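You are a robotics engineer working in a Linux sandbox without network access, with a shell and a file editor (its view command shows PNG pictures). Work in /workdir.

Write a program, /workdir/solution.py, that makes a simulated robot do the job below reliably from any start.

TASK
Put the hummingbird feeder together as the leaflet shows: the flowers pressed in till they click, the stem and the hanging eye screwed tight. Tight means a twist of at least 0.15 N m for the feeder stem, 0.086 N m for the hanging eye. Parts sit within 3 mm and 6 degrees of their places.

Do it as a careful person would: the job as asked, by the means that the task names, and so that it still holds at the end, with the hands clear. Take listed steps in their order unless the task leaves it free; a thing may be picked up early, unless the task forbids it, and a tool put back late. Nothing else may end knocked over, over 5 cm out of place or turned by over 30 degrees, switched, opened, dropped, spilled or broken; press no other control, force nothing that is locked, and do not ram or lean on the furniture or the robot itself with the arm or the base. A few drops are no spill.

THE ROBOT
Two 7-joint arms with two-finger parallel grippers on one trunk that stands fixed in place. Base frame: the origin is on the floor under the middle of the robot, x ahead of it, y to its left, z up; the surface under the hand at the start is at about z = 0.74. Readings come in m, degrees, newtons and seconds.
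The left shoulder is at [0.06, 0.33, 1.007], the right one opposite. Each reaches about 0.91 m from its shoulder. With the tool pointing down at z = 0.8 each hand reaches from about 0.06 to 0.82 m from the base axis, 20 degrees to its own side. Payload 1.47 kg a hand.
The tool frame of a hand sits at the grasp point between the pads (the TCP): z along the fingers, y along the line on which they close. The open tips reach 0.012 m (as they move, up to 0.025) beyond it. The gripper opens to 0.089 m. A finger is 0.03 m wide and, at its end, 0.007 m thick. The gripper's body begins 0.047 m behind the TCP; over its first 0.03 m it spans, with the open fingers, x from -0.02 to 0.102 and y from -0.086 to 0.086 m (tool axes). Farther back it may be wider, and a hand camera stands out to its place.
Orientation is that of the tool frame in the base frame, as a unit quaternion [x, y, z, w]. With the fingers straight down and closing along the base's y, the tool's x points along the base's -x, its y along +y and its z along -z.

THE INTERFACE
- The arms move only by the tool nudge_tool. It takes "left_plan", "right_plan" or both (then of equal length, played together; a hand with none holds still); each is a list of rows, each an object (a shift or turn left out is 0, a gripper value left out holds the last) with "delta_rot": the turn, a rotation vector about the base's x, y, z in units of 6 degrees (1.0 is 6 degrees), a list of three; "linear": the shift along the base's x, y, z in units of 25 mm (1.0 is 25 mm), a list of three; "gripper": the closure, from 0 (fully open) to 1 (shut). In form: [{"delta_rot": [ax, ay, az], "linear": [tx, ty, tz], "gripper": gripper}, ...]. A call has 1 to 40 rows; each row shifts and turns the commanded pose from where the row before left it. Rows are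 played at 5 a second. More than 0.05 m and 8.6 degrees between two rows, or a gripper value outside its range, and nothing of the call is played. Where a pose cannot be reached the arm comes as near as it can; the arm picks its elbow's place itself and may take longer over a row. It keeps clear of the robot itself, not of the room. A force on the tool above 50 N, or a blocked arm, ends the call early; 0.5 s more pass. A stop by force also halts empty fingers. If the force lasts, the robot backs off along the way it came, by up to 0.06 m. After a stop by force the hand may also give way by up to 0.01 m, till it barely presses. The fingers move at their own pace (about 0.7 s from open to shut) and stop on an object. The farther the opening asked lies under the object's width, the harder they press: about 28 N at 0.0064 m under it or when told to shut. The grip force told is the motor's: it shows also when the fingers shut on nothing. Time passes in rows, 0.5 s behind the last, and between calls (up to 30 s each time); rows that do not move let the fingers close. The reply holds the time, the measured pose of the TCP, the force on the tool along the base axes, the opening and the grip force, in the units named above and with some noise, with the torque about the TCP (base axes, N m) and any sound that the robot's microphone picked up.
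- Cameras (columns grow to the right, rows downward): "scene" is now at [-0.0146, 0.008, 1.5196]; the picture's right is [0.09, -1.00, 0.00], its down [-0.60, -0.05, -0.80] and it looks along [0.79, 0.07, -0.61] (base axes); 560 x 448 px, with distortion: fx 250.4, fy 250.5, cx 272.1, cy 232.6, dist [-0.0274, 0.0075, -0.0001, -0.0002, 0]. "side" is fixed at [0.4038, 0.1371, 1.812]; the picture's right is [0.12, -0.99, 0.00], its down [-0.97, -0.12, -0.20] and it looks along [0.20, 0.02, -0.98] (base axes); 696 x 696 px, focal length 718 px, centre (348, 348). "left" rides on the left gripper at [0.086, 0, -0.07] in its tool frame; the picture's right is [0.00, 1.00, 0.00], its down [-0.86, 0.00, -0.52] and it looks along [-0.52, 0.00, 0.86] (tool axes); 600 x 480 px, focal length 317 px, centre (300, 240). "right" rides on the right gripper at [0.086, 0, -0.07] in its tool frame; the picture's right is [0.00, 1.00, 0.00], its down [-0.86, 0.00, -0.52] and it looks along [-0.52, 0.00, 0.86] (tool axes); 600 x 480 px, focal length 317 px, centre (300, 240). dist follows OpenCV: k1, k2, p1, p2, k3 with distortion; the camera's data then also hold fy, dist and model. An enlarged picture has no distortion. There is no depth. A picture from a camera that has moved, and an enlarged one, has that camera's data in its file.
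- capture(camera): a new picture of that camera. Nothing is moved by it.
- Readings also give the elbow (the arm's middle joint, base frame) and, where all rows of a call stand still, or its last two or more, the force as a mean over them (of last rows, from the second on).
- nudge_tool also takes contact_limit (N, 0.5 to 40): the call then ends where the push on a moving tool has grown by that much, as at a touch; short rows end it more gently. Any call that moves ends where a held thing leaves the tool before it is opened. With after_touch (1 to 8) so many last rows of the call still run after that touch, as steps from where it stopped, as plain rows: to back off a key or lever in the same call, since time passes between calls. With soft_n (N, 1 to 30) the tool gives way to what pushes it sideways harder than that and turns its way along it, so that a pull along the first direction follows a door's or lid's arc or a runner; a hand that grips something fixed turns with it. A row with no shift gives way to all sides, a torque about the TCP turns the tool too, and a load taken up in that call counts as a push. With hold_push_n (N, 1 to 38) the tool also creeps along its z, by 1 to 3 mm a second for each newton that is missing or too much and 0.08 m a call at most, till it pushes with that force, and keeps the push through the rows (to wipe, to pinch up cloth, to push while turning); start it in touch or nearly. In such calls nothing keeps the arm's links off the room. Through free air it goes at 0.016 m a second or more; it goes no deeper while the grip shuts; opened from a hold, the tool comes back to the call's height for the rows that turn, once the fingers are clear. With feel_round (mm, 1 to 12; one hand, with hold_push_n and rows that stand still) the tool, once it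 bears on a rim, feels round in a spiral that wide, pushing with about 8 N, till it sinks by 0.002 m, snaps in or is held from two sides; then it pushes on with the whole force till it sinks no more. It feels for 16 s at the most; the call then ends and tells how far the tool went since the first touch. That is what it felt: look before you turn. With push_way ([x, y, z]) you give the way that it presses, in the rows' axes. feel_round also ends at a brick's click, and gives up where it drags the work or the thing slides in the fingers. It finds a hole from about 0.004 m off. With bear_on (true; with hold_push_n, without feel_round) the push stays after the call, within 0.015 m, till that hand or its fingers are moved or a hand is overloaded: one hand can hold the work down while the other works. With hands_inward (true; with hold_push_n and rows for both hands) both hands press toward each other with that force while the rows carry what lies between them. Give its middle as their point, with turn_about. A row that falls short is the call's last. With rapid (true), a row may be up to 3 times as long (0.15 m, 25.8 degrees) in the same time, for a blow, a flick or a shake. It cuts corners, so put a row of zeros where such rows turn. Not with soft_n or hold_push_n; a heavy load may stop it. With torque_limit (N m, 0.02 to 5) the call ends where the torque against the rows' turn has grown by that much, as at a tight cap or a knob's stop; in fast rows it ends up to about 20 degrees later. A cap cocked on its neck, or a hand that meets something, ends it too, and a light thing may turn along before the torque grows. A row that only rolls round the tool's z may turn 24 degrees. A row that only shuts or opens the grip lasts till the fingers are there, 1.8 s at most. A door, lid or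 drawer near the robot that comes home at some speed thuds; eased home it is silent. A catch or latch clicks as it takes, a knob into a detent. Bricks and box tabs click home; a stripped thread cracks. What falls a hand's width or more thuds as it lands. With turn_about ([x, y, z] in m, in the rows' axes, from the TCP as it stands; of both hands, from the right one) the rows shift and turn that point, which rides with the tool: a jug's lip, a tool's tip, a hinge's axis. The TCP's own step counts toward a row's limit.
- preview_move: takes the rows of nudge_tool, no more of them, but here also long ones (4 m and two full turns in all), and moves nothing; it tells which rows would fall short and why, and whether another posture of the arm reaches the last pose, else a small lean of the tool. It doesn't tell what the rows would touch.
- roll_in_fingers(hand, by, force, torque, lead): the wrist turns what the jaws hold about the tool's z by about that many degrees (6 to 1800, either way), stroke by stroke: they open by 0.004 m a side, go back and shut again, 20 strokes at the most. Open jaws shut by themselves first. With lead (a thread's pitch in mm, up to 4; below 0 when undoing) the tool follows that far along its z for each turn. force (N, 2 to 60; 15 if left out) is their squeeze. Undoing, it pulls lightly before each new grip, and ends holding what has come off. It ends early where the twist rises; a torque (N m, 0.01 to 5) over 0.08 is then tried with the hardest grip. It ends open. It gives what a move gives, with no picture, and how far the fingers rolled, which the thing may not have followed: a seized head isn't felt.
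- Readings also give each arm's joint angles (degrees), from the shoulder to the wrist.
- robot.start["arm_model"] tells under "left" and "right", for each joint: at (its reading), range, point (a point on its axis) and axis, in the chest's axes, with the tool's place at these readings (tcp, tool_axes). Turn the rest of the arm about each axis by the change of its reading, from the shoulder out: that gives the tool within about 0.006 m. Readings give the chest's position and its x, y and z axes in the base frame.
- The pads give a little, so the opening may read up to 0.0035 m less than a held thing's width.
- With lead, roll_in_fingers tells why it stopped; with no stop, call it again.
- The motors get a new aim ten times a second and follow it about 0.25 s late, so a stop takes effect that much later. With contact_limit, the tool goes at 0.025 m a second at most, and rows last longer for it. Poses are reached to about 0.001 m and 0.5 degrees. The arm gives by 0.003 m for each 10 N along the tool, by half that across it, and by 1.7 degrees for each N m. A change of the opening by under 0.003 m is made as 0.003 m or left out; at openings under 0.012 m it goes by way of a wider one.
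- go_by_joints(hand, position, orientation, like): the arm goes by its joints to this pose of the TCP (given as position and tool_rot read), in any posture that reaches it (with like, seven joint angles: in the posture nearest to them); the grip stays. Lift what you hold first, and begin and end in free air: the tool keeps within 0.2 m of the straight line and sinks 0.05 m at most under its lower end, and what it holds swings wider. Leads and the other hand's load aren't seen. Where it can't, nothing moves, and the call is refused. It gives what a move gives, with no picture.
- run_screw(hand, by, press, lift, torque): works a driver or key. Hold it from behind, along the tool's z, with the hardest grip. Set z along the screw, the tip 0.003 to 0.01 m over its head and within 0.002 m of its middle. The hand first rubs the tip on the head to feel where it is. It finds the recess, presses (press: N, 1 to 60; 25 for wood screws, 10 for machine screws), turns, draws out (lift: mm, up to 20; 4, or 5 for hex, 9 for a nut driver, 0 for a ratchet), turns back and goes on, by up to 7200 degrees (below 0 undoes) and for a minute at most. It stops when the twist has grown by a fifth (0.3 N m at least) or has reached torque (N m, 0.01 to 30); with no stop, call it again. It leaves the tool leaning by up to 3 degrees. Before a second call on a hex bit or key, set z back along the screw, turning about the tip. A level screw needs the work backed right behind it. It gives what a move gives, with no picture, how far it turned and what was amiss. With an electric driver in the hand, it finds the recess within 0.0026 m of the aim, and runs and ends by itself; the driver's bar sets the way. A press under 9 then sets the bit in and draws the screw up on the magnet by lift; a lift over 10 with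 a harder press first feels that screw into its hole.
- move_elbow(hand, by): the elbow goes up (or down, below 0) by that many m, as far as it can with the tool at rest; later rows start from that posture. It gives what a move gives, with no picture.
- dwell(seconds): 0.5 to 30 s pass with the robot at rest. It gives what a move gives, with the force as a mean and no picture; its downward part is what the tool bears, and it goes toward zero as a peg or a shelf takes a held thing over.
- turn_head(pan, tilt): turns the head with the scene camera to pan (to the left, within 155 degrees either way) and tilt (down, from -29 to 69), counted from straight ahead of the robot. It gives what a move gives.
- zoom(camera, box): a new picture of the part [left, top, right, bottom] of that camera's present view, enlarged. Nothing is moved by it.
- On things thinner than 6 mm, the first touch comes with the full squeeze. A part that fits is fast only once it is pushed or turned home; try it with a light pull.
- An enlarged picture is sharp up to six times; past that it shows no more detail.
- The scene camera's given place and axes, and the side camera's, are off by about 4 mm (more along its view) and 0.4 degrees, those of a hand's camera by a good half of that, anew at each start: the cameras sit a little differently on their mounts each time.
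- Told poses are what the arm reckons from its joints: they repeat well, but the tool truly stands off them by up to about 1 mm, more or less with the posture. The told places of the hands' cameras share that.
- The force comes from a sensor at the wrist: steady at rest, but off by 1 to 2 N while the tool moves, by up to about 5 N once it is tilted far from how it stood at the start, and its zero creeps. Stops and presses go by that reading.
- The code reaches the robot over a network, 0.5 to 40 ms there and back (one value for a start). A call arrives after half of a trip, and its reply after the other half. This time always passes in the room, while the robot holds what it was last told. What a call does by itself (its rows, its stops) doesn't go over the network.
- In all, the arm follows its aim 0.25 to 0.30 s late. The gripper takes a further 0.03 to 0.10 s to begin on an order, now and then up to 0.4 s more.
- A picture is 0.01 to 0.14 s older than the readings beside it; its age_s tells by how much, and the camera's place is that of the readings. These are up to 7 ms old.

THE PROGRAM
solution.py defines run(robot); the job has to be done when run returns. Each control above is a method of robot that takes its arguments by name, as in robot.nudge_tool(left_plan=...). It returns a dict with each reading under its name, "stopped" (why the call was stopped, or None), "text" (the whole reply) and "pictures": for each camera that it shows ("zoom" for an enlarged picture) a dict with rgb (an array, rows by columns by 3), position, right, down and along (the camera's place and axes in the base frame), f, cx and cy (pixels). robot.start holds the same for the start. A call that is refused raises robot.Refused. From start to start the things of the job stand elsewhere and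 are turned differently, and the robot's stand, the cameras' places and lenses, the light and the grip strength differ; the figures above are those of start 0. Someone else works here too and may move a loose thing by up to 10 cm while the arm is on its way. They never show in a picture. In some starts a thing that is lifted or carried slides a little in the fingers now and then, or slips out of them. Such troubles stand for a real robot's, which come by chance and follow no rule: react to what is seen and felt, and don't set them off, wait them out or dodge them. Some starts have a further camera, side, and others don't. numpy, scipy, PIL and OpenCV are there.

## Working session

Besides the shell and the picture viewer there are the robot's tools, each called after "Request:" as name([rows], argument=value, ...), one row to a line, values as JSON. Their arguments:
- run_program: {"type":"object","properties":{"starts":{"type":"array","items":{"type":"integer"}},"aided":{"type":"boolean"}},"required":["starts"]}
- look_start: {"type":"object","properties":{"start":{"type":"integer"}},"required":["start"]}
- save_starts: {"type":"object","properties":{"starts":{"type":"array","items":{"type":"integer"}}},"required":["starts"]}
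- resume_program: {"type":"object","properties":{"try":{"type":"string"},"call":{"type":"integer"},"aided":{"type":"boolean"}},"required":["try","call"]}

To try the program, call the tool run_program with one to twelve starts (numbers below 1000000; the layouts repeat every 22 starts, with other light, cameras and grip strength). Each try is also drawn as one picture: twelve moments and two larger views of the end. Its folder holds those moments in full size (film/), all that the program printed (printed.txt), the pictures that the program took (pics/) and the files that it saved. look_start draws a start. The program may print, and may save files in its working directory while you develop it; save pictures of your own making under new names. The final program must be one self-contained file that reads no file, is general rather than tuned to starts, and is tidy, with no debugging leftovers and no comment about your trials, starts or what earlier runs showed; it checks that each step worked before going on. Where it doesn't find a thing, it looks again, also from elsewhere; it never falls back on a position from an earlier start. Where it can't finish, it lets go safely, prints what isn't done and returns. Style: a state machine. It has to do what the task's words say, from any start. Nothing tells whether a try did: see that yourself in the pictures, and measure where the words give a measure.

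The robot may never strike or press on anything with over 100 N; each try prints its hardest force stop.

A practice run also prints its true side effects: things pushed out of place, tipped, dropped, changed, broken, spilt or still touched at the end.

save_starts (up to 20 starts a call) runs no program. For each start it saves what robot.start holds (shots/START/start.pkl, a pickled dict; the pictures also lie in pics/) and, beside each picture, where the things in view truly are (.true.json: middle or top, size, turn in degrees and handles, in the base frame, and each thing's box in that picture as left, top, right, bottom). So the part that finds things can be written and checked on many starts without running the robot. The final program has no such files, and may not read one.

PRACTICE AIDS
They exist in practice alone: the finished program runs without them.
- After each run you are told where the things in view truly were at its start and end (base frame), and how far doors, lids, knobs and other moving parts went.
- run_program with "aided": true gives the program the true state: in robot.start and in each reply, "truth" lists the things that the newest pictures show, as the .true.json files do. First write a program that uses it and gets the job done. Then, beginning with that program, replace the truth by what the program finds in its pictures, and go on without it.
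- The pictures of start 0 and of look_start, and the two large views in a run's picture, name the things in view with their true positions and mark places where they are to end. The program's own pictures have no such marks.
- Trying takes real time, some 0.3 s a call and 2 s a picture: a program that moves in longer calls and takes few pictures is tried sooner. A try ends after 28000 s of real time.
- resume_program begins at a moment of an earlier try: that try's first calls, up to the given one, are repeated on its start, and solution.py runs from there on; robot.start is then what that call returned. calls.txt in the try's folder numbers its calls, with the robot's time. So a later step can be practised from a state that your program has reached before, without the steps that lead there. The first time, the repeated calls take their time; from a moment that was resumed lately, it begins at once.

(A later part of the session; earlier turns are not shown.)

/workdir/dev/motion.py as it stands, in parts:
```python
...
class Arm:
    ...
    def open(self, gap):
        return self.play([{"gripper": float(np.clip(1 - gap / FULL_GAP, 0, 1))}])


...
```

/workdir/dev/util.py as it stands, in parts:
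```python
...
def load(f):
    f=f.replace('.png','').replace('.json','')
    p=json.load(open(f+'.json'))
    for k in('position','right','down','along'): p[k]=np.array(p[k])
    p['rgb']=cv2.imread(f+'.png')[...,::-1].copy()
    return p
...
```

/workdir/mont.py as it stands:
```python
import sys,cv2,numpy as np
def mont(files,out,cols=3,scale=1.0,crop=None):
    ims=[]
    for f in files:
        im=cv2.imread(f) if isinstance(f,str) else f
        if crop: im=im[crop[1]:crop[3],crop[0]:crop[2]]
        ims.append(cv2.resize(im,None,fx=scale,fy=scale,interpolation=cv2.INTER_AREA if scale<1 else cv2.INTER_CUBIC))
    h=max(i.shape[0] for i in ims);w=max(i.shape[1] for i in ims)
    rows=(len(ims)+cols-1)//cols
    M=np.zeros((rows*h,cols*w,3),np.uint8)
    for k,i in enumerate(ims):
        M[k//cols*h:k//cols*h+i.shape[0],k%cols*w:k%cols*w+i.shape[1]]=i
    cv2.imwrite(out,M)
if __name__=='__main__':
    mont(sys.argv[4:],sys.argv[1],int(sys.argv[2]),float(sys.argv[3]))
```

```bash
cd /workdir; cat dev/motion.py; cat dev/log.py; cat dev/util.py; cat dev/lg.py
```

```text
import re
from dataclasses import dataclass, field, replace

import cv2
import numpy as np
from scipy.optimize import least_squares
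from scipy.spatial.transform import Rotation

MM = 0.001
UP = np.array([0.0, 0.0, 1.0])
TABLE = 0.74
FULL_GAP = 0.0889
PAD_WIDTH = 0.030
SHOULDER = {"left": np.array([0.06, 0.33, 1.007]), "right": np.array([0.06, -0.33, 1.007])}
WRIST_REACH = 0.643
WRIST_BACK, WRIST_ASIDE = 0.247, 0.076


class Setback(Exception):
    """A step did not work; the machine looks again and retries."""


def turn_z(degrees):
    c, s = np.cos(np.radians(degrees)), np.sin(np.radians(degrees))
    return np.array([[c, -s, 0], [s, c, 0], [0, 0, 1]])


def turn_y(degrees):
    c, s = np.cos(np.radians(degrees)), np.sin(np.radians(degrees))
    return np.array([[c, 0, s], [0, 1, 0], [-s, 0, c]])


def bearing(vector):
    return float(np.degrees(np.arctan2(vector[1], vector[0])))


def wrap(degrees, period=360.0):
    return (degrees + period / 2) % period - period / 2


def apart(a, b):
    return float(np.hypot(a[0] - b[0], a[1] - b[1]))


@dataclass
class Pose:
    at: np.ndarray
    yaw: float
    lean: float = 0.0

    @property
    def axes(self):
        return turn_z(self.yaw) @ turn_y(-self.lean) @ np.diag([1.0, -1.0, -1.0])

    def moved(self, by):
        return Pose(self.at + by, self.yaw, self.lean)


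def tip_reach(gap):
    aside = 0.0355 - (FULL_GAP - gap) / 2
    return float(np.sqrt(0.055 ** 2 - aside ** 2)) - 0.030


def wrist_of(side, pose):
    along = pose.axes[:, 2]
    out = pose.at - SHOULDER[side]
    out = out - along * (out @ along)
    return pose.at - WRIST_BACK * along - WRIST_ASIDE * out / np.linalg.norm(out)


def reach_left(side, pose):
    return WRIST_REACH - float(np.linalg.norm(wrist_of(side, pose) - SHOULDER[side]))


def hand_points(gap):
    half, tip = gap / 2 / MM, tip_reach(gap) / MM
    knuckle = (55 + 0.73 * half, -36 - 0.75 * half)
    finger = [(half, tip), (half + 7, tip), (half + 13, tip - 10), (half + 13, tip - 25), (half + 19, tip - 42),
              ((half + 19 + knuckle[0]) / 2, (tip - 42 + knuckle[1]) / 2), knuckle]
    points = [(x, s * y, z) for y, z in finger for s in (-1, 1) for x in (-15, 0, 15)]
    points += [(x * w, y, z) for z, w in ((-48, 25), (-80, 29), (-115, 34), (-150, 38))
               for x in np.linspace(-1, 1, 5) for y in np.linspace(-52, 52, 8)]
    points += [(x, y, z) for x, z in ((-55, -82), (-55, -122), (50, -108), (63, -100), (76, -78), (96, -64), (112, -86))
               for y in (-16, 0, 16)]
    points += [(48 * np.cos(a), 48 * np.sin(a), z) for a in np.arange(12) * np.pi / 6 for z in (-190, -230, -270)]
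    return np.array(points) * MM


class Arm:
    def __init__(self, robot, readings, side):
        self.robot, self.readings, self.side = robot, readings, side

    def call(self, control, **arguments):
        reply = getattr(self.robot, control)(**arguments)
        self.readings.update(reply)
        return reply

    def reading(self, name):
        return np.array(self.readings[f"{self.side}_{name}"])

    @property
    def at(self):
        return self.reading("position")

    @property
    def axes(self):
        return Rotation.from_quat(self.reading("tool_rot")).as_matrix()

    @property
    def gap(self):
        return float(self.reading("finger_gap"))

    def heading(self, point):
        return bearing(point - SHOULDER[self.side])

    @property
    def pose(self):
        axes = self.axes
        roll = self.reading("joint angles")[6] * (1 if self.side == "left" else -1)
        near = self.heading(self.at) + roll
        yaw = near + wrap(bearing(axes[:, 1]) + 90 - near)
        return Pose(self.at, yaw, float(np.degrees(np.arctan2(axes[2, 0], -axes[2, 2]))))

    def play(self, rows, **options):
        for first in range(0, len(rows), 40):
            reply = self.call("nudge_tool", **{f"{self.side}_plan": rows[first:first + 40]}, **options)
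            if reply["stopped"]:
                break
        return reply

    @staticmethod
    def row(shift=(0, 0, 0), turn=(0, 0, 0)):
        return {"linear": [float(v) / 0.025 for v in shift], "delta_rot": [float(v) / 6 for v in turn]}

    def shift(self, by, step=0.02, rest=0, **options):
        count = max(1, int(np.ceil(np.linalg.norm(by) / step)))
        return self.play([self.row(np.asarray(by) / count)] * count + [self.row()] * rest, **options)

    def roll(self, degrees, step=22, **options):
        count = max(1, int(np.ceil(abs(degrees) / step)))
        return self.play([self.row(turn=UP * degrees / count)] * count, **options)

    def follow(self, poses, step=0.035):
        rows, last, axes = [], self.pose, self.axes
        for goal in poses:
            count = int(np.ceil(max(np.linalg.norm(goal.at - last.at) / step,
                                    np.hypot(goal.yaw - last.yaw, goal.lean - last.lean) / 7.5, 1)))
            for pose in between(last, goal, count):
                turn = Rotation.from_matrix(pose.axes @ axes.T).as_rotvec(degrees=True)
                rows.append(self.row((goal.at - last.at) / count, turn))
                axes = pose.axes
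            last = goal
        reply = self.play(rows + [self.row()])
        if reply["stopped"]:
            raise Setback(reply["stopped"])
        if np.linalg.norm(self.at - last.at) > 6 * MM:
            raise Setback(f"the {self.side} hand fell short of its aim")

    def settle(self, point):
        for _ in range(4):
            miss = point - self.at
            if np.hypot(*miss[:2]) < 0.45 * MM and abs(miss[2]) < 0.6 * MM:
                break
            self.shift(0.7 * miss, rest=1)

    def open(self, gap):
        return self.play([{"gripper": float(np.clip(1 - gap / FULL_GAP, 0, 1))}])


def between(a, b, count):
    return [Pose(a.at + (b.at - a.at) * k, a.yaw + (b.yaw - a.yaw) * k, a.lean + (b.lean - a.lean) * k)
            for k in np.arange(1, count + 1) / count]


def intrusion(points, columns, margin):
    """How far the points would have to rise to clear the columns (rows of x, y, radius, top)."""
    distance = np.linalg.norm(points[:, None, :2] - columns[None, :, :2], axis=2)
    depth = columns[None, :, 3] - points[:, None, 2]
    return float(np.max(depth, where=distance < columns[:, 2] + margin, initial=-1.0))


import pickle, sys
class Logged:
    def __init__(s, robot):
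        s._r = robot; s.start = robot.start; s.Refused = robot.Refused; s.log = []; s.n = 0
    def __getattr__(s, name):
        def f(**k):
            fr = sys._getframe(1); st = []
            while fr and len(st) < 8: st.append(fr.f_code.co_name); fr = fr.f_back
            r = getattr(s._r, name)(**k); s.n += 1
            e = {a: b for a, b in r.items() if a != 'pictures'}
            e.update(call=name, args=k, stack=st, n=s.n, tag=getattr(Logged, 'tag', None))
            s.log.append(e)
            return r
        return f
    def save(s): pickle.dump(s.log, open('log.pkl', 'wb'))
import json,cv2,numpy as np,sys
sys.path.insert(0,'/workdir')
from mont import mont
def load(f):
    f=f.replace('.png','').replace('.json','')
    p=json.load(open(f+'.json'))
    for k in('position','right','down','along'): p[k]=np.array(p[k])
    p['rgb']=cv2.imread(f+'.png')[...,::-1].copy()
    return p
def proj(p,X):
    d=np.array(X)-np.array(p['position'])
    z=d@np.array(p['along'])
    return np.stack([p['cx']+p['f']*(d@np.array(p['right']))/z, p['cy']+p['f']*(d@np.array(p['down']))/z],-1)
def sideview(p,xy,half,z0,z1,res=6,grid=5):
    c=np.array([*xy,0.]);d=c-p['position'];d[2]=0;d/=np.linalg.norm(d);e=np.array([d[1],-d[0],0])
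    a=np.arange(-half,half,1/res);z=np.arange(z1,z0,-1/res)
    X=c+a[None,:,None]*e/1000+(0.74+z[:,None,None]/1000)*np.array([0,0,1])
    uv=proj(p,X).astype(np.float32)
    im=cv2.remap(p['rgb'][...,::-1].copy(),uv[...,0],uv[...,1],cv2.INTER_CUBIC)
    o=im.copy()
    for g in range(-200,200,grid):
        x=int((g+half)*res);y=int((z1-g)*res)
        cv2.line(o,(x,0),(x,9999),(255,255,255),1);cv2.line(o,(0,y),(9999,y),(255,255,255),1)
    im=cv2.addWeighted(im,.75,o,.25,0)
    for g in range(-200,200,10):
        x=int((g+half)*res);y=int((z1-g)*res)
        cv2.putText(im,str(g),(x-8,12),0,.4,(255,0,0),1);cv2.putText(im,str(g),(0,y+4),0,.4,(255,0,0),1)
    return im
def topview(p,xy,z,half,res=6,grid=5):
    a=np.arange(-half,half,1/res)/1000
    X=np.stack(np.broadcast_arrays(xy[0]-a[:,None],xy[1]-a[None,:],z),-1)
    uv=proj(p,X).astype(np.float32)
    im=cv2.remap(p['rgb'][...,::-1].copy(),uv[...,0],uv[...,1],cv2.INTER_CUBIC)
    if grid:
        o=im.copy()
        for g in range(-200,200,grid):
            x=int((g+half)*res)
            cv2.line(o,(x,0),(x,9999),(255,255,255),1);cv2.line(o,(0,x),(9999,x),(255,255,255),1)
        im=cv2.addWeighted(im,.8,o,.2,0)
    return im
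import pickle,sys,numpy as np
L=pickle.load(open(sys.argv[1]+'/log.pkl','rb')); a,b=int(sys.argv[2]),int(sys.argv[3]); names=sys.argv[4:]
for e in L:
    if a<=e['n']<=b:
        k=e['args']; h='right' if 'right_plan' in k else 'left'; pl=k.get(h+'_plan')
        s=''
        if pl:
            d=np.sum([r.get('linear',[0,0,0]) for r in pl],0)*25; w=np.sum([r.get('delta_rot',[0,0,0]) for r in pl],0)*6
            s=f"{h[0]} n{len(pl)} d{np.round(d,1).tolist()} w{round(w[2])} "+(f"g{pl[0]['gripper']:.2f}" if 'gripper' in pl[0] else '')+str({x:y for x,y in k.items() if 'plan' not in x} or '')
            s+=f" t{e['t']} p{e[h+'_position']} F{e[h+'_contact_force']} Tz{e[h+'_torque'][2]} gap{e[h+'_finger_gap']} {e.get('heard','')} {(e['stopped'] or '')[:60]}"
        else: s=e['call']+' '+str(e['tag'])
        tr=[(t['centre'],t['yaw'],t['tilt']) for t in e.get('truth',[]) for n in names if t['name'].endswith(n)]
        print(e['n'],e['stack'][min(3,len(e['stack'])-1)] if pl else e['stack'][1],s,tr or '')
```

```bash
cd /workdir; cat dev/aided.py
```

```text
# kind: width, grip height, floor, radius, height
P={'cover':(30,22,15,110,30),'flower':(31,18.5,14.5,16,22),'stem':(24,57.5,44,13,102),'moat':(56,24,13,28,26),'seal':(20,5.5,1.8,10,8),'eye':(36,31,21,18,49),'basin':(20,36,28,85,77),'block':(0,0,0,0,18)}
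PARK={'left':Pose(np.array([.36,.62,.97]),30),'right':Pose(np.array([.42,-.45,.97]),0)}
class J:
    def __init__(s,robot):
        s.r=robot; s.rd=dict(robot.start); s.L=Arm(robot,s.rd,'left'); s.R=Arm(robot,s.rd,'right'); s.w={}; s.upd(robot.start)
    def upd(s,r):
        new={}
        for t in r.get('truth',[]):
            k=t['name'].split()[-1]
            if k in P: new.setdefault(k,[]).append(dict(kind=k,at=np.array(t['centre'][:2]+[t['foot_top_z'][0]]),yaw=t['yaw'],tilt=t['tilt']))
        s.seen=new
        for k in new:
            if k!='flower' or len(new[k])==6: s.w[k]=new[k]
    def cols(s,skip=None):
        c=[[.96,y,.03,.80] for y in np.arange(-.08,.35,.03)]
        for k,l in s.w.items():
            for t in l:
                if skip is not None and k==skip['kind'] and (k!='flower' or apart(t['at'],skip['at'])<.02): continue
                if k=='flower' and t['at'][2]>.78: continue
                if k=='block': c+=[[*(t['at']+turn_z(t['yaw'])@[x,y,0])[:2],.036,.758] for x in(-.064,0,.064) for y in(-.032,.032)]
                elif k=='basin': c+=[[*t['at'][:2],.085,.782],[*t['at'][:2],.01,.817]]
                elif k=='cover': c+=[[*t['at'][:2],.11,t['at'][2]+.012],[*t['at'][:2],.015,t['at'][2]+.03]]
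                else: c.append([*t['at'][:2],P[k][3]*MM,t['at'][2]+P[k][4]*MM])
        return np.array(c)
    def zoom(s,cam,pic,X,size):
        d=X-pic['position'];z=d@pic['along'];u=pic['cx']+pic['f']*(d@pic['right'])/z;v=pic['cy']+pic['f']*(d@pic['down'])/z
        H,W=pic['rgb'].shape[:2]; hh=min(max(size*pic['f']/z/2,H/12),H/2); hw=hh*W/H
        u=np.clip(u,hw,W-hw);v=np.clip(v,hh,H-hh)
        r=s.r.zoom(camera=cam,box=[int(round(x)) for x in (u-hw,v-hh,u+hw,v+hh)]); s.upd(r)
    def shot(s,a,X,size,tag):
        Logged.tag=tag; A=a.axes; p=dict(s.r.start['pictures'][a.side])
        p.update(position=a.at+A@[.086,0,-.07],right=A[:,1],down=A@[-.856,0,-.517],along=A@[-.517,0,.856])
        s.zoom(a.side,p,X,size); Logged.tag=None
    def travel(s,a,goal,skip=None,load=None):
        pts=hand_points(a.gap)
        if load is not None: pts=np.vstack([pts,load])
        st=a.pose; c=s.cols(skip)
        for z in np.arange(min(st.at[2],goal.at[2]),1.1,.01):
            ends=[q.moved(UP*max(0,z-q.at[2])) for q in(st,goal)]
            for q in ends:
                while reach_left(a.side,q)<-.002: q.at=q.at-.002*turn_z(a.heading(q.at))[:,0]
            Ws=[q.at+pts@q.axes.T for q in [ends[0]]+between(*ends,24)]
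            if all(max(intrusion(W,c,.010),TABLE-W[:,2].min())<-.010 for W in Ws): break
        a.follow(ends+[goal],.035 if load is None else .02)
    def survey(s):
        for a in (s.L,s.R):
            if np.linalg.norm(a.at-PARK[a.side].at)>.01: s.travel(a,PARK[a.side])
        s.r.turn_head(pan=8,tilt=48); Logged.tag='survey'
        r=s.r.capture(camera='scene');p=r['pictures']['scene']
        s.zoom('scene',p,np.array([.7,-.08,.74]),.5);s.zoom('scene',p,np.array([.7,.35,.74]),.5); s.upd(r); Logged.tag=None
    def grip_pose(s,t,yaw,lean,width=None):
        w,gz,fz=np.array(P[t['kind']][:3])*MM
        if width: w=width
        H=gz-fz; th=np.radians(max(abs(lean),.01)); sg=1 if lean>=0 else -1
        lo=-H*np.tan(th); hi=min(H/np.tan(th),PAD_WIDTH/np.cos(th)+lo)
        q=Pose(np.zeros(3),yaw,lean)
        q.at=t['at']+UP*fz-sg*turn_z(yaw)[:,0]*(lo+hi)/2-q.axes@[-sg*PAD_WIDTH/2,0,tip_reach(w)]
        return q
    def plan(s,a,t,leans,flat=False):
        best=None;c=s.cols(t);hd=a.heading(t['at']);gap=(P[t['kind']][0]+14)*MM;pts=hand_points(gap)
        yaws=hd+np.arange(-120,121,10)
        if flat: yaws=[hd+wrap(t['yaw']-hd+k) for k in(0,180) if abs(wrap(t['yaw']-hd+k))<=120]
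        for lean in leans:
            for yaw in yaws:
                q=s.grip_pose(t,yaw,lean); rl=min(reach_left(a.side,q),reach_left(a.side,q.moved(UP*.06)))
                if rl<0: continue
                W=q.at+pts@q.axes.T
                ok=[m for m in(.003,.008,.016) if intrusion(W,c,m)<0]
                if not ok: continue
                cost=abs(lean)+.03*abs(yaw-hd)+(3-len(ok))*8+max(0,.015-rl)*500
                if t['kind']=='eye' and not flat: cost+=abs(wrap(yaw-t['yaw'],90))
                if best is None or cost<best[0]: best=(cost,q)
    def near(s,t):
        l=s.seen.get(t['kind'])
        if not l: raise Setback('not seen')
        return min(l,key=lambda u:np.linalg.norm(u['at']-t['at']))
    def pick(s,a,t,q):
        k=t['kind']; h=P[k][4]*MM; size=max(2.6*P[k][3]*MM,h*1.2,.06)
        a.open((P[k][0]+14)*MM)
        s.travel(a,q.moved(UP*(h-P[k][2]*MM+.02)))
        s.shot(a,t['at']+UP*h/2,size,'pre '+k); u=s.near(t)
        if np.linalg.norm(u['at']-t['at'])>.003: print('MOVED',k,t['at'],u['at'],s.r.n); raise Setback('moved')
        a.follow([q.moved(UP*.004)],.015); a.settle(q.at+UP*.004)
        r=a.shift(q.at-a.at,.002,1,contact_limit=4)
        a.open(0); print(k,a.side,'grip',round(q.yaw),q.lean,a.gap,a.reading('contact_force'),r['stopped'],a.reading('joint angles'))
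        s.shot(a,t['at']+UP*h/2,size,'gripped '+k); u=s.near(t)
        if a.gap<.003: print('EMPTY',t,u); raise Setback('empty')
        off=a.axes.T@(u['at']-a.at); ang=np.arange(24)*np.pi/12
        load=off+(np.c_[np.cos(ang),np.sin(ang),0*ang]*P[k][3]*MM)@a.axes
        return off,load,size
    def held(s,a,t,off,size):
        k=t['kind'];e=a.at+a.axes@off
        s.shot(a,e+UP*P[k][4]*MM/2,size,'held '+k); u=s.near(dict(t,at=e)); o=a.axes.T@(u['at']-a.at)
        if np.linalg.norm(o-off)>.0018 or u['tilt']>1: print('SLID',k,np.round((o-off)/MM,1),u['tilt'],a.gap,s.r.n); return o
        return off
    def relay(s,t):
        opts=[(q.lean,a.side,a,q) for a in(s.L,s.R) for q in [s.plan(a,t,range(0,61,4))] if q]
        if not opts: raise Setback('no grip')
        _,_,a,q=min(opts); o=s.L if a is s.R else s.R
        if np.linalg.norm(o.at-PARK[o.side].at)>.01: s.travel(o,PARK[o.side])
        c=s.cols(t);best=None
        for x in np.arange(.53,.75,.01):
            for y in np.arange(-.2,.3,.01):
                p=np.array([x,y,TABLE]); free=np.min(np.hypot(c[:,0]-x,c[:,1]-y)-c[:,2])-P[t['kind']][3]*MM
                if free<.012 or apart(p,SHOULDER['left'])>.685: continue
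                g=s.grip_pose(dict(t,at=p),a.heading(p),q.lean)
                if reach_left(a.side,g)<0.003 or intrusion(g.at+hand_points((P[t['kind']][0]+14)*MM)@g.axes.T,c,.006)>0: continue
                cost=apart(p,t['at'])-5*min(free,.04)
                if best is None or cost<best[0]: best=(cost,g,p)
        if best is None: raise Setback('no spot')
        off,load,size=s.pick(a,t,q); g=best[1]
        s.travel(a,g.moved(UP*.012),t,load); s.held(a,t,off,size)
        r=a.shift(-UP*.02,.002,contact_limit=2.5); print('  staged',best[2],np.round((a.at-g.at)/MM,1),a.reading('joint angles'))
        a.open((P[t['kind']][0]+14)*MM); a.shift(UP*(P[t['kind']][4]-P[t['kind']][2]+20)*MM)
        s.shot(a,best[2],size,'staged '+t['kind'])
        if a is s.R: s.travel(a,PARK['right'])
    def screw(s,a,tight,axis):
        total=0; z=a.at[2]; g=a.gap; hd=a.heading(a.at); done=False
        for i in range(14):
            y0=a.pose.yaw
            a.play([a.row()]*3,hold_push_n=3)
            r=a.roll(hd-90-y0,15,hold_push_n=3,torque_limit=.065)
            print('  stroke',round(total+y0-a.pose.yaw),a.at,a.reading('contact_force'),a.reading('torque'),bool(r['stopped']))
            if r['stopped'] and total+y0-a.pose.yaw>500:
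                a.play([a.row(-.002/8*turn_z(hd)[:,0])]*8,hold_push_n=16); tq=[]
                for i in range(14):
                    a.roll(-3); tq.append(float(a.reading('torque')[2]))
                    if tq[-1]>=tight: done=True; break
                print('  twist',tq,a.reading('contact_force'),'call',s.r.n)
                a.shift(UP*.005)
            total+=y0-a.pose.yaw
            a.open(g+.014 if g>.015 or done else .048)
            if done: break
            a.roll(180); a.settle(np.r_[axis[:2],z-total/360*.0015]); a.open(0)
        a.shift(UP*.05-.005*turn_z(hd)[:,0])
    def fit(s,k,n):
        a=s.L
        if k=='flower':
            t=min([f for f in s.w[k] if f['at'][2]<.76],key=lambda f:apart(f['at'],SHOULDER['left'])+f['tilt'],default=None)
            if t is None: return
        else: t=s.w[k][0]
        if t['tilt']>10:
            print('TIPPED',t)
            if k=='flower': s.w[k].remove(t)
            return
        q=s.plan(a,t,range(0,37,3) if k in('flower','cover') else [0],k=='eye')
        if q is None:
            s.relay(t); t=s.w[k][0]; q=s.plan(a,t,[0],k=='eye')
            if q is None: raise Setback('no grip after relay')
        off,load,size=s.pick(a,t,q)
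        def seat():
            b=s.w['basin'][0]['at']; c=s.w['cover'][0]
            if k=='flower': return c['at']+turn_z(c['yaw']+60*n)@[.056,0,0]
            return np.r_[b[:2],{'cover':.774,'stem':.808,'moat':.863,'seal':.885,'eye':.897}[k]]
        entry={'cover':.035,'flower':.012,'stem':.009,'moat':.043,'seal':.021,'eye':.009}[k]
        p=seat(); g=Pose(p,a.heading(p)+(90 if k in('stem','eye') else np.clip(q.yaw-a.heading(p),-60,60)),q.lean); g.at=p-g.axes@off
        s.travel(a,g.moved(UP*(entry+.014)),t,load)
        s.shot(a,s.w['basin'][0]['at']+UP*.05,.4,'over '+k)
        if np.linalg.norm(seat()-p)>.003: print('TARGET MOVED',p,seat())
        p=seat(); off=s.held(a,t,off,size); g.at=p-g.axes@off
        a.follow([g.moved(UP*(entry+.014)),g.moved(UP*(entry+.003))],.01); a.settle(g.at+UP*(entry+.003))
        r=a.shift(-UP*(entry+.012),.003,contact_limit=3); print('  down',np.round((a.at-g.at)/MM,1),(r['stopped'] or '')[30:70],a.reading('contact_force'),'call',s.r.n)
        if k=='flower':
            if 'heard' not in r:
                r=a.play([a.row(-.0025/8*turn_z(a.heading(p))[:,0])]*8,hold_push_n=20); print('  press',np.round((a.at-g.at)/MM,1),r.get('heard'),a.reading('contact_force'))
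                a.shift(UP*.008)
        if k in('stem','eye'): s.screw(a,.24 if k=='stem' else .15,g.at)
        else:
            a.open(a.gap+.007); a.shift(UP*.04)
        s.shot(a,s.w['basin'][0]['at']+UP*.05,.4,'after '+k); print('  ->',s.near(dict(t,at=p)),np.round(p,4))
        if k!='flower' or n==5: s.shot(a,np.r_[s.w['basin'][0]['at'][:2],.81 if k in('cover','flower') else .89],.07,'afterzoom '+k)
        if k=='flower': s.w[k]=[f for f in s.w[k] if apart(f['at'],t['at'])>.02 and f['at'][2]<.78]
    def go(s):
        s.survey()
        for a in(s.R,s.L):
            b=s.w['block'][0]['at']; hd=a.heading(b); u=turn_z(hd)[:,0]
            c=b-u*max(0,apart(b,SHOULDER[a.side])-.68)
            for dy,lean,z,back in((-100,0,.13,0),(0,30,.12,.05),(0,0,.17,0),(100,0,.13,0)):
                s.travel(a,Pose(c+UP*z-u*back,hd+dy,lean)); a.play([a.row()]); Logged.tag='calib'; s.upd(s.r.capture(camera=a.side)); Logged.tag=None
            if a is s.R: s.travel(a,PARK['right'])
        for k,n in [('cover',0)]+[('flower',i) for i in range(6)]+[(k,0) for k in('stem','moat','seal','eye')]:
            for attempt in range(3):
                try: s.fit(k,n); break
                except Setback as e:
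                    print('SETBACK',k,e,'call',s.r.n,s.rd.get('heard'))
                    for a in(s.L,s.R):
                        if a.at[2]<.96: a.open(min(a.gap+.02,.08)); a.shift(UP*.05); s.shot(a,a.at-UP*.1,.5,'setback')
                    s.survey(); print([(t['at'].tolist(),t['tilt']) for t in s.w[k]])
            else: return
def run(robot):
    r=Logged(robot)
    try: J(r).go()
    except StopIteration: pass
    finally: r.save()
    print(' '*2500)
```

```bash
cd /workdir; mkdir -p data; for s in 2 3 4 5 7 9 12 16; do mkdir -p data/a$s; cp -r runs/013_start$s/pics runs/013_start$s/log.pkl runs/013_start$s/printed.txt data/a$s/ ; done; du -sh data; ls data/a3/pics | head -200 | tr '\n' ' '; python3 - <<'E'
import pickle
L=pickle.load(open('data/a3/log.pkl','rb'))
print([(e['n'],e['tag']) for e in L if e['tag']])
print(L[5].keys())
print(L[5]['truth'][0])
E
cat shots/0/pics/*scene.true.json | head -80
```

```text
195M	data
000_left.json 000_left.png 000_right.json 000_right.png 000_scene.json 000_scene.png 000_side.json 000_side.png 006_scene.json 006_scene.png 007_zoom.json 007_zoom.png 008_zoom.json 008_zoom.png 011_right.json 011_right.png 015_right.json 015_right.png 018_right.json 018_right.png 022_right.json 022_right.png 028_left.json 028_left.png 032_left.json 032_left.png 035_left.json 035_left.png 039_left.json 039_left.png 043_zoom.json 043_zoom.png 052_zoom.json 052_zoom.png 055_zoom.json 055_zoom.png 056_zoom.json 056_zoom.png 062_zoom.json 062_zoom.png 063_zoom.json 063_zoom.png 067_zoom.json 067_zoom.png 071_zoom.json 071_zoom.png 074_zoom.json 074_zoom.png 075_zoom.json 075_zoom.png 083_zoom.json 083_zoom.png 087_zoom.json 087_zoom.png 096_zoom.json 096_zoom.png 098_zoom.json 098_zoom.png 099_zoom.json 099_zoom.png 112_zoom.json 112_zoom.png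 115_zoom.json 115_zoom.png 120_zoom.json 120_zoom.png 122_zoom.json 122_zoom.png 123_zoom.json 123_zoom.png 132_zoom.json 132_zoom.png 135_zoom.json 135_zoom.png 144_zoom.json 144_zoom.png 147_zoom.json 147_zoom.png 148_zoom.json 148_zoom.png 159_zoom.json 159_zoom.png 162_zoom.json 162_zoom.png 167_zoom.json 167_zoom.png 169_zoom.json 169_zoom.png 170_zoom.json 170_zoom.png 178_zoom.json 178_zoom.png 181_zoom.json 181_zoom.png 188_zoom.json 188_zoom.png 190_zoom.json 190_zoom.png 191_zoom.json 191_zoom.png 199_zoom.json 199_zoom.png 200_zoom.json 200_zoom.png 203_zoom.json 203_zoom.png 212_zoom.json 212_zoom.png 214_zoom.json 214_zoom.png 218_zoom.json 218_zoom.png 222_zoom.json 222_zoom.png 226_zoom.json 226_zoom.png 228_zoom.json 228_zoom.png 229_zoom.json 229_zoom.png 299_zoom.json 299_zoom.png 300_zoom.json 300_zoom.png 304_zoom.json 304_zoom.png 309_zoom.json 309_zoom.png 311_zoom.json 311_zoom.png 315_zoom.json 315_zoom.png 320_zoom.json 320_zoom.png 328_zoom.json 328_zoom.png 330_zoom.json 330_zoom.png 331_zoom.json 331_zoom.png 341_zoom.json 341_zoom.png 342_zoom.json 342_zoom.png 346_zoom.json 346_zoom.png 354_zoom.json 354_zoom.png 357_zoom.json 357_zoom.png 361_zoom.json 361_zoom.png 365_zoom.json 365_zoom.png 373_zoom.json 373_zoom.png 376_zoom.json 376_zoom.png 377_zoom.json 377_zoom.png 384_zoom.json 384_zoom.png 385_zoom.json 385_zoom.png 389_zoom.json 389_zoom.png 394_zoom.json 394_zoom.png 397_zoom.json 397_zoom.png 401_zoom.json 401_zoom.png 405_zoom.json 405_zoom.png 409_zoom.json 409_zoom.png 411_zoom.json 411_zoom.png 412_zoom.json 412_zoom.png 464_zoom.json 464_zoom.png 465_zoom.json 465_zoom.png [(4, 'survey'), (5, 'survey'), (6, 'survey'), (9, 'calib'), (12, 'calib'), (15, 'calib'), (18, 'calib'), (22, 'calib'), (25, 'calib'), (28, 'calib'), (31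, 'calib'), (34, 'pre cover'), (42, 'gripped cover'), (44, 'over cover'), (45, 'held cover'), (50, 'after cover'), (51, 'afterzoom cover'), (54, 'pre flower'), (58, 'gripped flower'), (60, 'over flower'), (61, 'held flower'), (68, 'after flower'), (71, 'pre flower'), (79, 'gripped flower'), (81, 'over flower'), (82, 'held flower'), (93, 'after flower'), (96, 'pre flower'), (100, 'gripped flower'), (102, 'over flower'), (103, 'held flower'), (110, 'after flower'), (113, 'pre flower'), (121, 'gripped flower'), (123, 'over flower'), (124, 'held flower'), (134, 'after flower'), (137, 'pre flower'), (141, 'gripped flower'), (143, 'over flower'), (144, 'held flower'), (151, 'after flower'), (154, 'pre flower'), (160, 'gripped flower'), (162, 'over flower'), (163, 'held flower'), (170, 'after flower'), (171, 'afterzoom flower'), (174, 'pre stem'), (182, 'gripped stem'), (184, 'held stem'), (188, 'staged stem'), (191, 'pre stem'), (195, 'gripped stem'), (197, 'over stem'), (198, 'held stem'), (262, 'after stem'), (263, 'afterzoom stem'), (267, 'pre moat'), (271, 'gripped moat'), (273, 'held moat'), (277, 'staged moat'), (281, 'pre moat'), (289, 'gripped moat'), (291, 'over moat'), (292, 'held moat'), (301, 'after moat'), (302, 'afterzoom moat'), (306, 'pre seal'), (314, 'gripped seal'), (316, 'held seal'), (320, 'staged seal'), (324, 'pre seal'), (332, 'gripped seal'), (334, 'over seal'), (335, 'held seal'), (342, 'after seal'), (343, 'afterzoom seal'), (347, 'pre eye'), (352, 'gripped eye'), (354, 'held eye'), (358, 'staged eye'), (362, 'pre eye'), (366, 'gripped eye'), (368, 'over eye'), (369, 'held eye'), (418, 'after eye'), (419, 'afterzoom eye')]
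dict_keys(['stopped', 'text', '3.63 times; it has an f, cx and cy of its own', 'truth', 'call', 'args', 'stack', 'n', 'tag'])
{'name': 'feeder basin', 'centre': [0.7, 0.166, 0.778], 'size': [0.17, 0.17, 0.077], 'yaw': -82.0, 'tilt': 0, 'foot_top_z': [0.74, 0.817]}
{"time_s": 0.0, "things": [{"name": "feeder basin", "centre": [0.663, 0.133, 0.778], "size": [0.17, 0.17, 0.077], "yaw": -88.0, "tilt": 0, "foot_top_z": [0.74, 0.817], "box": [235, 264, 277, 296]}, {"name": "feeder cover", "centre": [0.654, 0.436, 0.755], "size": [0.219, 0.219, 0.03], "yaw": -80.0, "tilt": 0, "foot_top_z": [0.74, 0.77], "box": [155, 259, 210, 299]}, {"name": "ant moat", "centre": [0.813, -0.096, 0.753], "size": [0.056, 0.056, 0.026], "yaw": -86.0, "tilt": 0, "foot_top_z": [0.74, 0.766], "box": [306, 252, 319, 264]}, {"name": "moat seal", "centre": [0.705, -0.142, 0.744], "size": [0.02, 0.02, 0.008], "yaw": -108.0, "tilt": 0, "foot_top_z": [0.74, 0.748], "box": [322, 276, 327, 281]}, {"name": "feeder flower", "centre": [0.565, -0.013, 0.757], "size": [0.03, 0.03, 0.022], "yaw": -83.0, "tilt": 0, "foot_top_z": [0.746, 0.768], "box": [287, 297, 296, 305]}, {"name": "feeder flower", "centre": [0.573, -0.077, 0.757], "size": [0.03, 0.03, 0.022], "yaw": -83.0, "tilt": 0, "foot_top_z": [0.746, 0.768], "box": [305, 297, 314, 305]}, {"name": "feeder flower", "centre": [0.58, -0.14, 0.757], "size": [0.03, 0.03, 0.022], "yaw": -83.0, "tilt": 0, "foot_top_z": [0.746, 0.768], "box": [322, 296, 331, 304]}, {"name": "feeder flower", "centre": [0.629, -0.006, 0.757], "size": [0.03, 0.03, 0.022], "yaw": -83.0, "tilt": 0, "foot_top_z": [0.746, 0.768], "box": [287, 284, 294, 291]}, {"name": "feeder flower", "centre": [0.636, -0.069, 0.757], "size": [0.03, 0.03, 0.022], "yaw": -83.0, "tilt": 0, "foot_top_z": [0.746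, 0.768], "box": [303, 284, 311, 291]}, {"name": "feeder flower", "centre": [0.644, -0.133, 0.757], "size": [0.03, 0.03, 0.022], "yaw": -83.0, "tilt": 0, "foot_top_z": [0.746, 0.768], "box": [320, 284, 327, 291]}, {"name": "feeder stem", "centre": [0.804, 0.016, 0.791], "size": [0.026, 0.026, 0.102], "yaw": -55.0, "tilt": 0, "foot_top_z": [0.74, 0.842], "box": [283, 243, 290, 262]}, {"name": "hanging eye", "centre": [0.814, -0.166, 0.764], "size": [0.036, 0.022, 0.049], "yaw": -123.0, "tilt": 0, "foot_top_z": [0.74, 0.789], "box": [325, 252, 332, 262]}, {"name": "flower block", "centre": [0.605, -0.073, 0.749], "size": [0.18, 0.115, 0.018], "yaw": -83.0, "tilt": 0, "foot_top_z": [0.74, 0.758], "box": [283, 283, 335, 311]}]}
```

View /workdir/start0/pics/000_side.png

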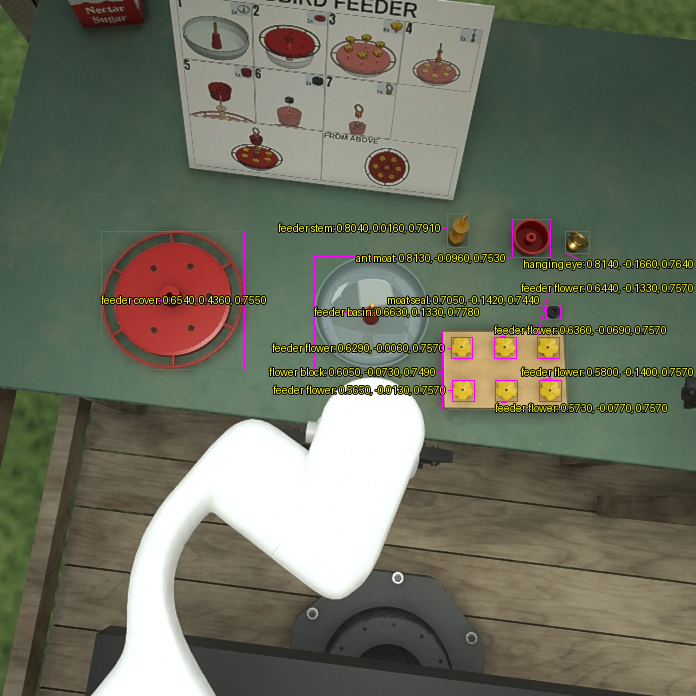

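```bash
cd /workdir; cat >> dev/util.py <<'E'
import glob,pickle,os
def index(d):
    L=pickle.load(open(d+'/log.pkl','rb'))
    fs=sorted((f for f in glob.glob(d+'/pics/*.png') if not os.path.basename(f).startswith('000')),key=lambda f:int(os.path.basename(f).split('_')[0]))
    out=[];rd={};i=0
    for e in L:
        rd.update({k:v for k,v in e.items() if k.startswith(('left_','right_'))})
        if e['call'] in('capture','zoom'):
            if i<len(fs): out.append(dict(file=fs[i],tag=e['tag'],n=e['n'],camera=e['args']['camera'],truth=e.get('truth',[]),rd=dict(rd),args=e['args']))
            i+=1
    return out
E
python3 - <<'E'
import sys; sys.path.insert(0,'dev')
from util import *
fs=[]
for s in (2,3,4,5,7,9,12,16):
    I=index(f'data/a{s}'); print(s,len(I),len(glob.glob(f'data/a{s}/pics/*.png')))
    fs+=[I[1]['file']]
print(open(I[1]['file'].replace('png','json')).read())
os.system('python3 mont.py v/m.png 3 1 '+' '.join(fs[:6]))
E
```

```text
2 44 48
3 88 92
4 88 92
5 44 48
7 93 97
9 48 52
12 40 44
16 40 44
{"position": [-0.0231, 0.011, 1.5039], "right": [0.1389, -0.9903, 0.0], "down": [-0.7361, -0.1033, -0.6689], "along": [0.6624, 0.0929, -0.7434], "f": 920.5, "cx": 110.5, "cy": 233.9, "age_s": 0.021}
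```

View /workdir/v/m.png

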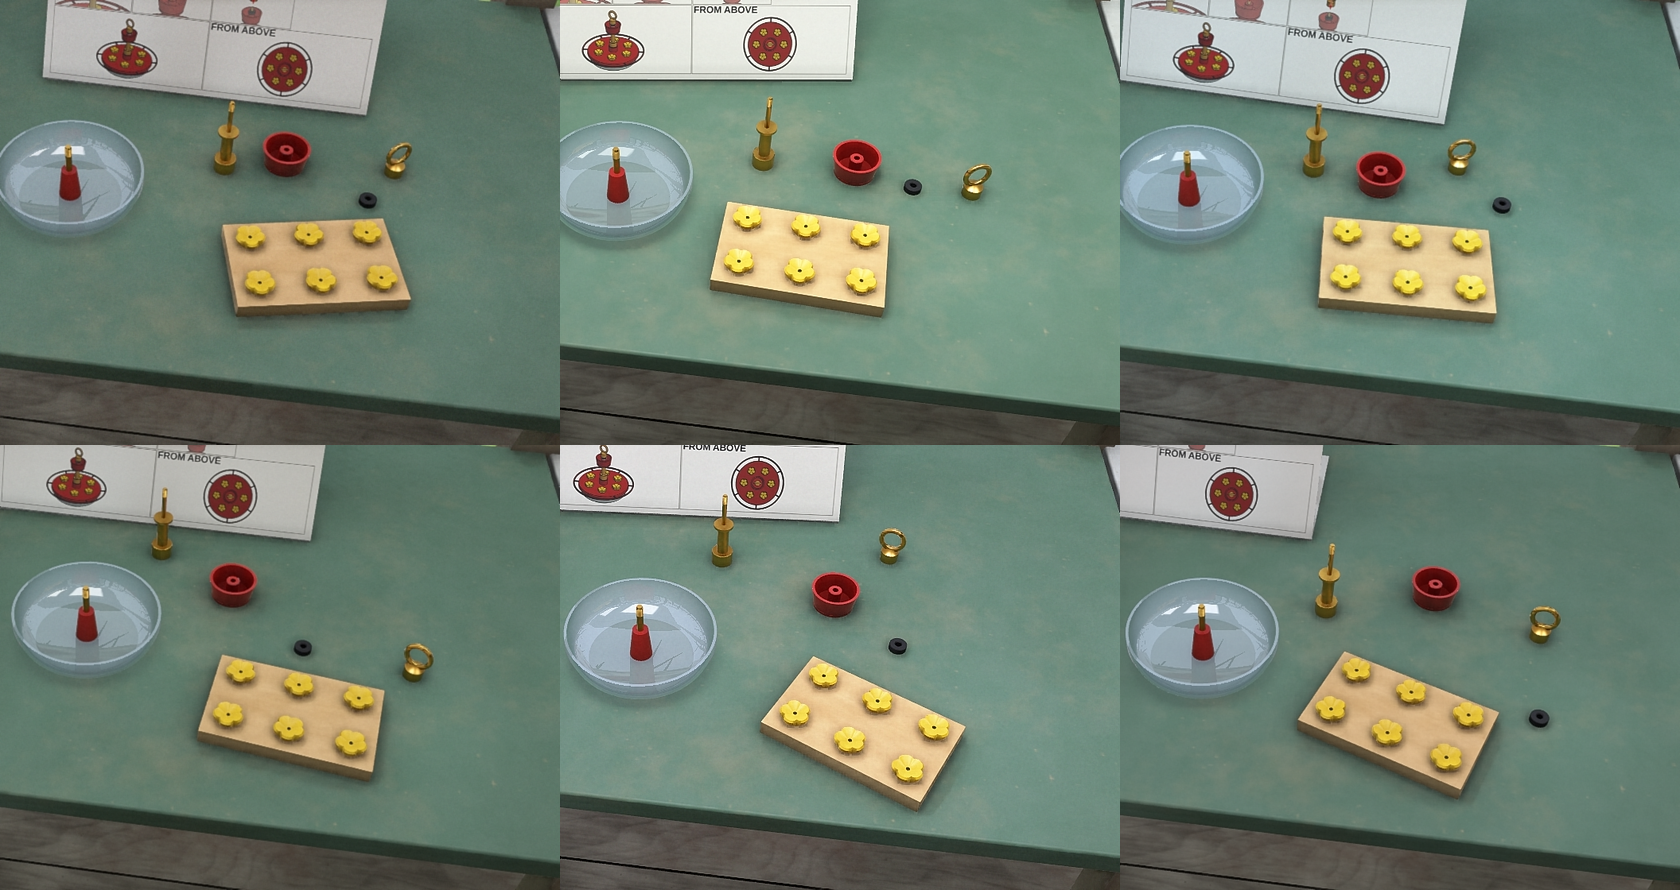

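```bash
cd /workdir; cat > dev/mt.py <<'E'
import sys; sys.path.insert(0,'/workdir/dev')
from util import *
def sheet(items,out,cols=4,scale=.7):
    ims=[]
    for im,label in items:
        im=cv2.resize(im,None,fx=scale,fy=scale,interpolation=cv2.INTER_AREA).copy()
        cv2.putText(im,label,(4,14),0,.45,(255,255,255),3);cv2.putText(im,label,(4,14),0,.45,(0,0,0),1); ims.append(im)
    h=max(i.shape[0] for i in ims);w=max(i.shape[1] for i in ims);rows=(len(ims)+cols-1)//cols
    S=np.zeros((rows*h,cols*w,3),np.uint8)
    for k,i in enumerate(ims): S[k//cols*h:k//cols*h+i.shape[0],k%cols*w:k%cols*w+i.shape[1]]=i
    cv2.imwrite(out,S)
if __name__=='__main__':
    I=index(sys.argv[1]); a,b=int(sys.argv[2]),int(sys.argv[3])
    sheet([(cv2.imread(e['file']),f"{k} {e['tag']} {e['camera']}") for k,e in list(enumerate(I))[a:b]],'v/m.png',int(sys.argv[4]) if len(sys.argv)>4 else 4,float(sys.argv[5]) if len(sys.argv)>5 else .7)
E
python3 dev/mt.py data/a3 3 23 5 .6
```

```text
(no output)
```

View /workdir/v/m.png

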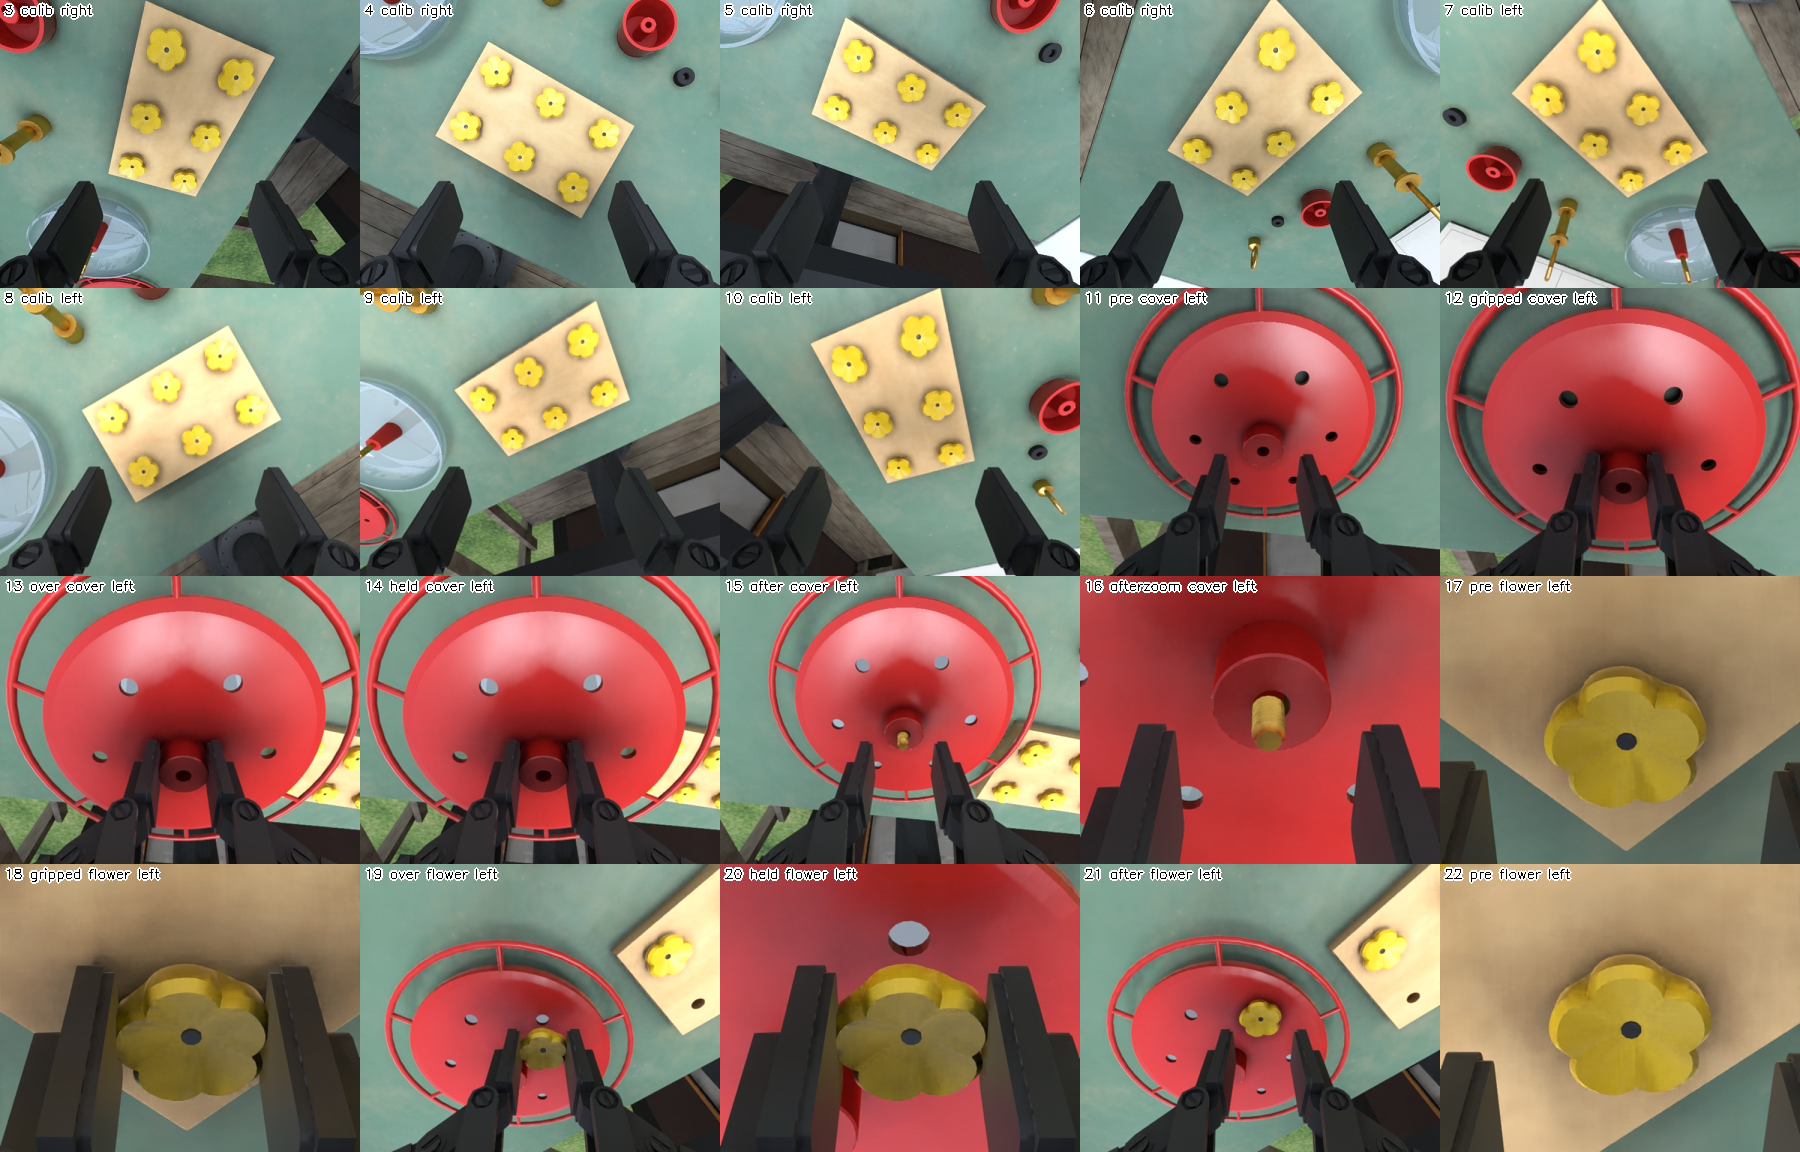

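```bash
cd /workdir; python3 dev/mt.py data/a3 46 88 7 .45
```

```text
(no output)
```

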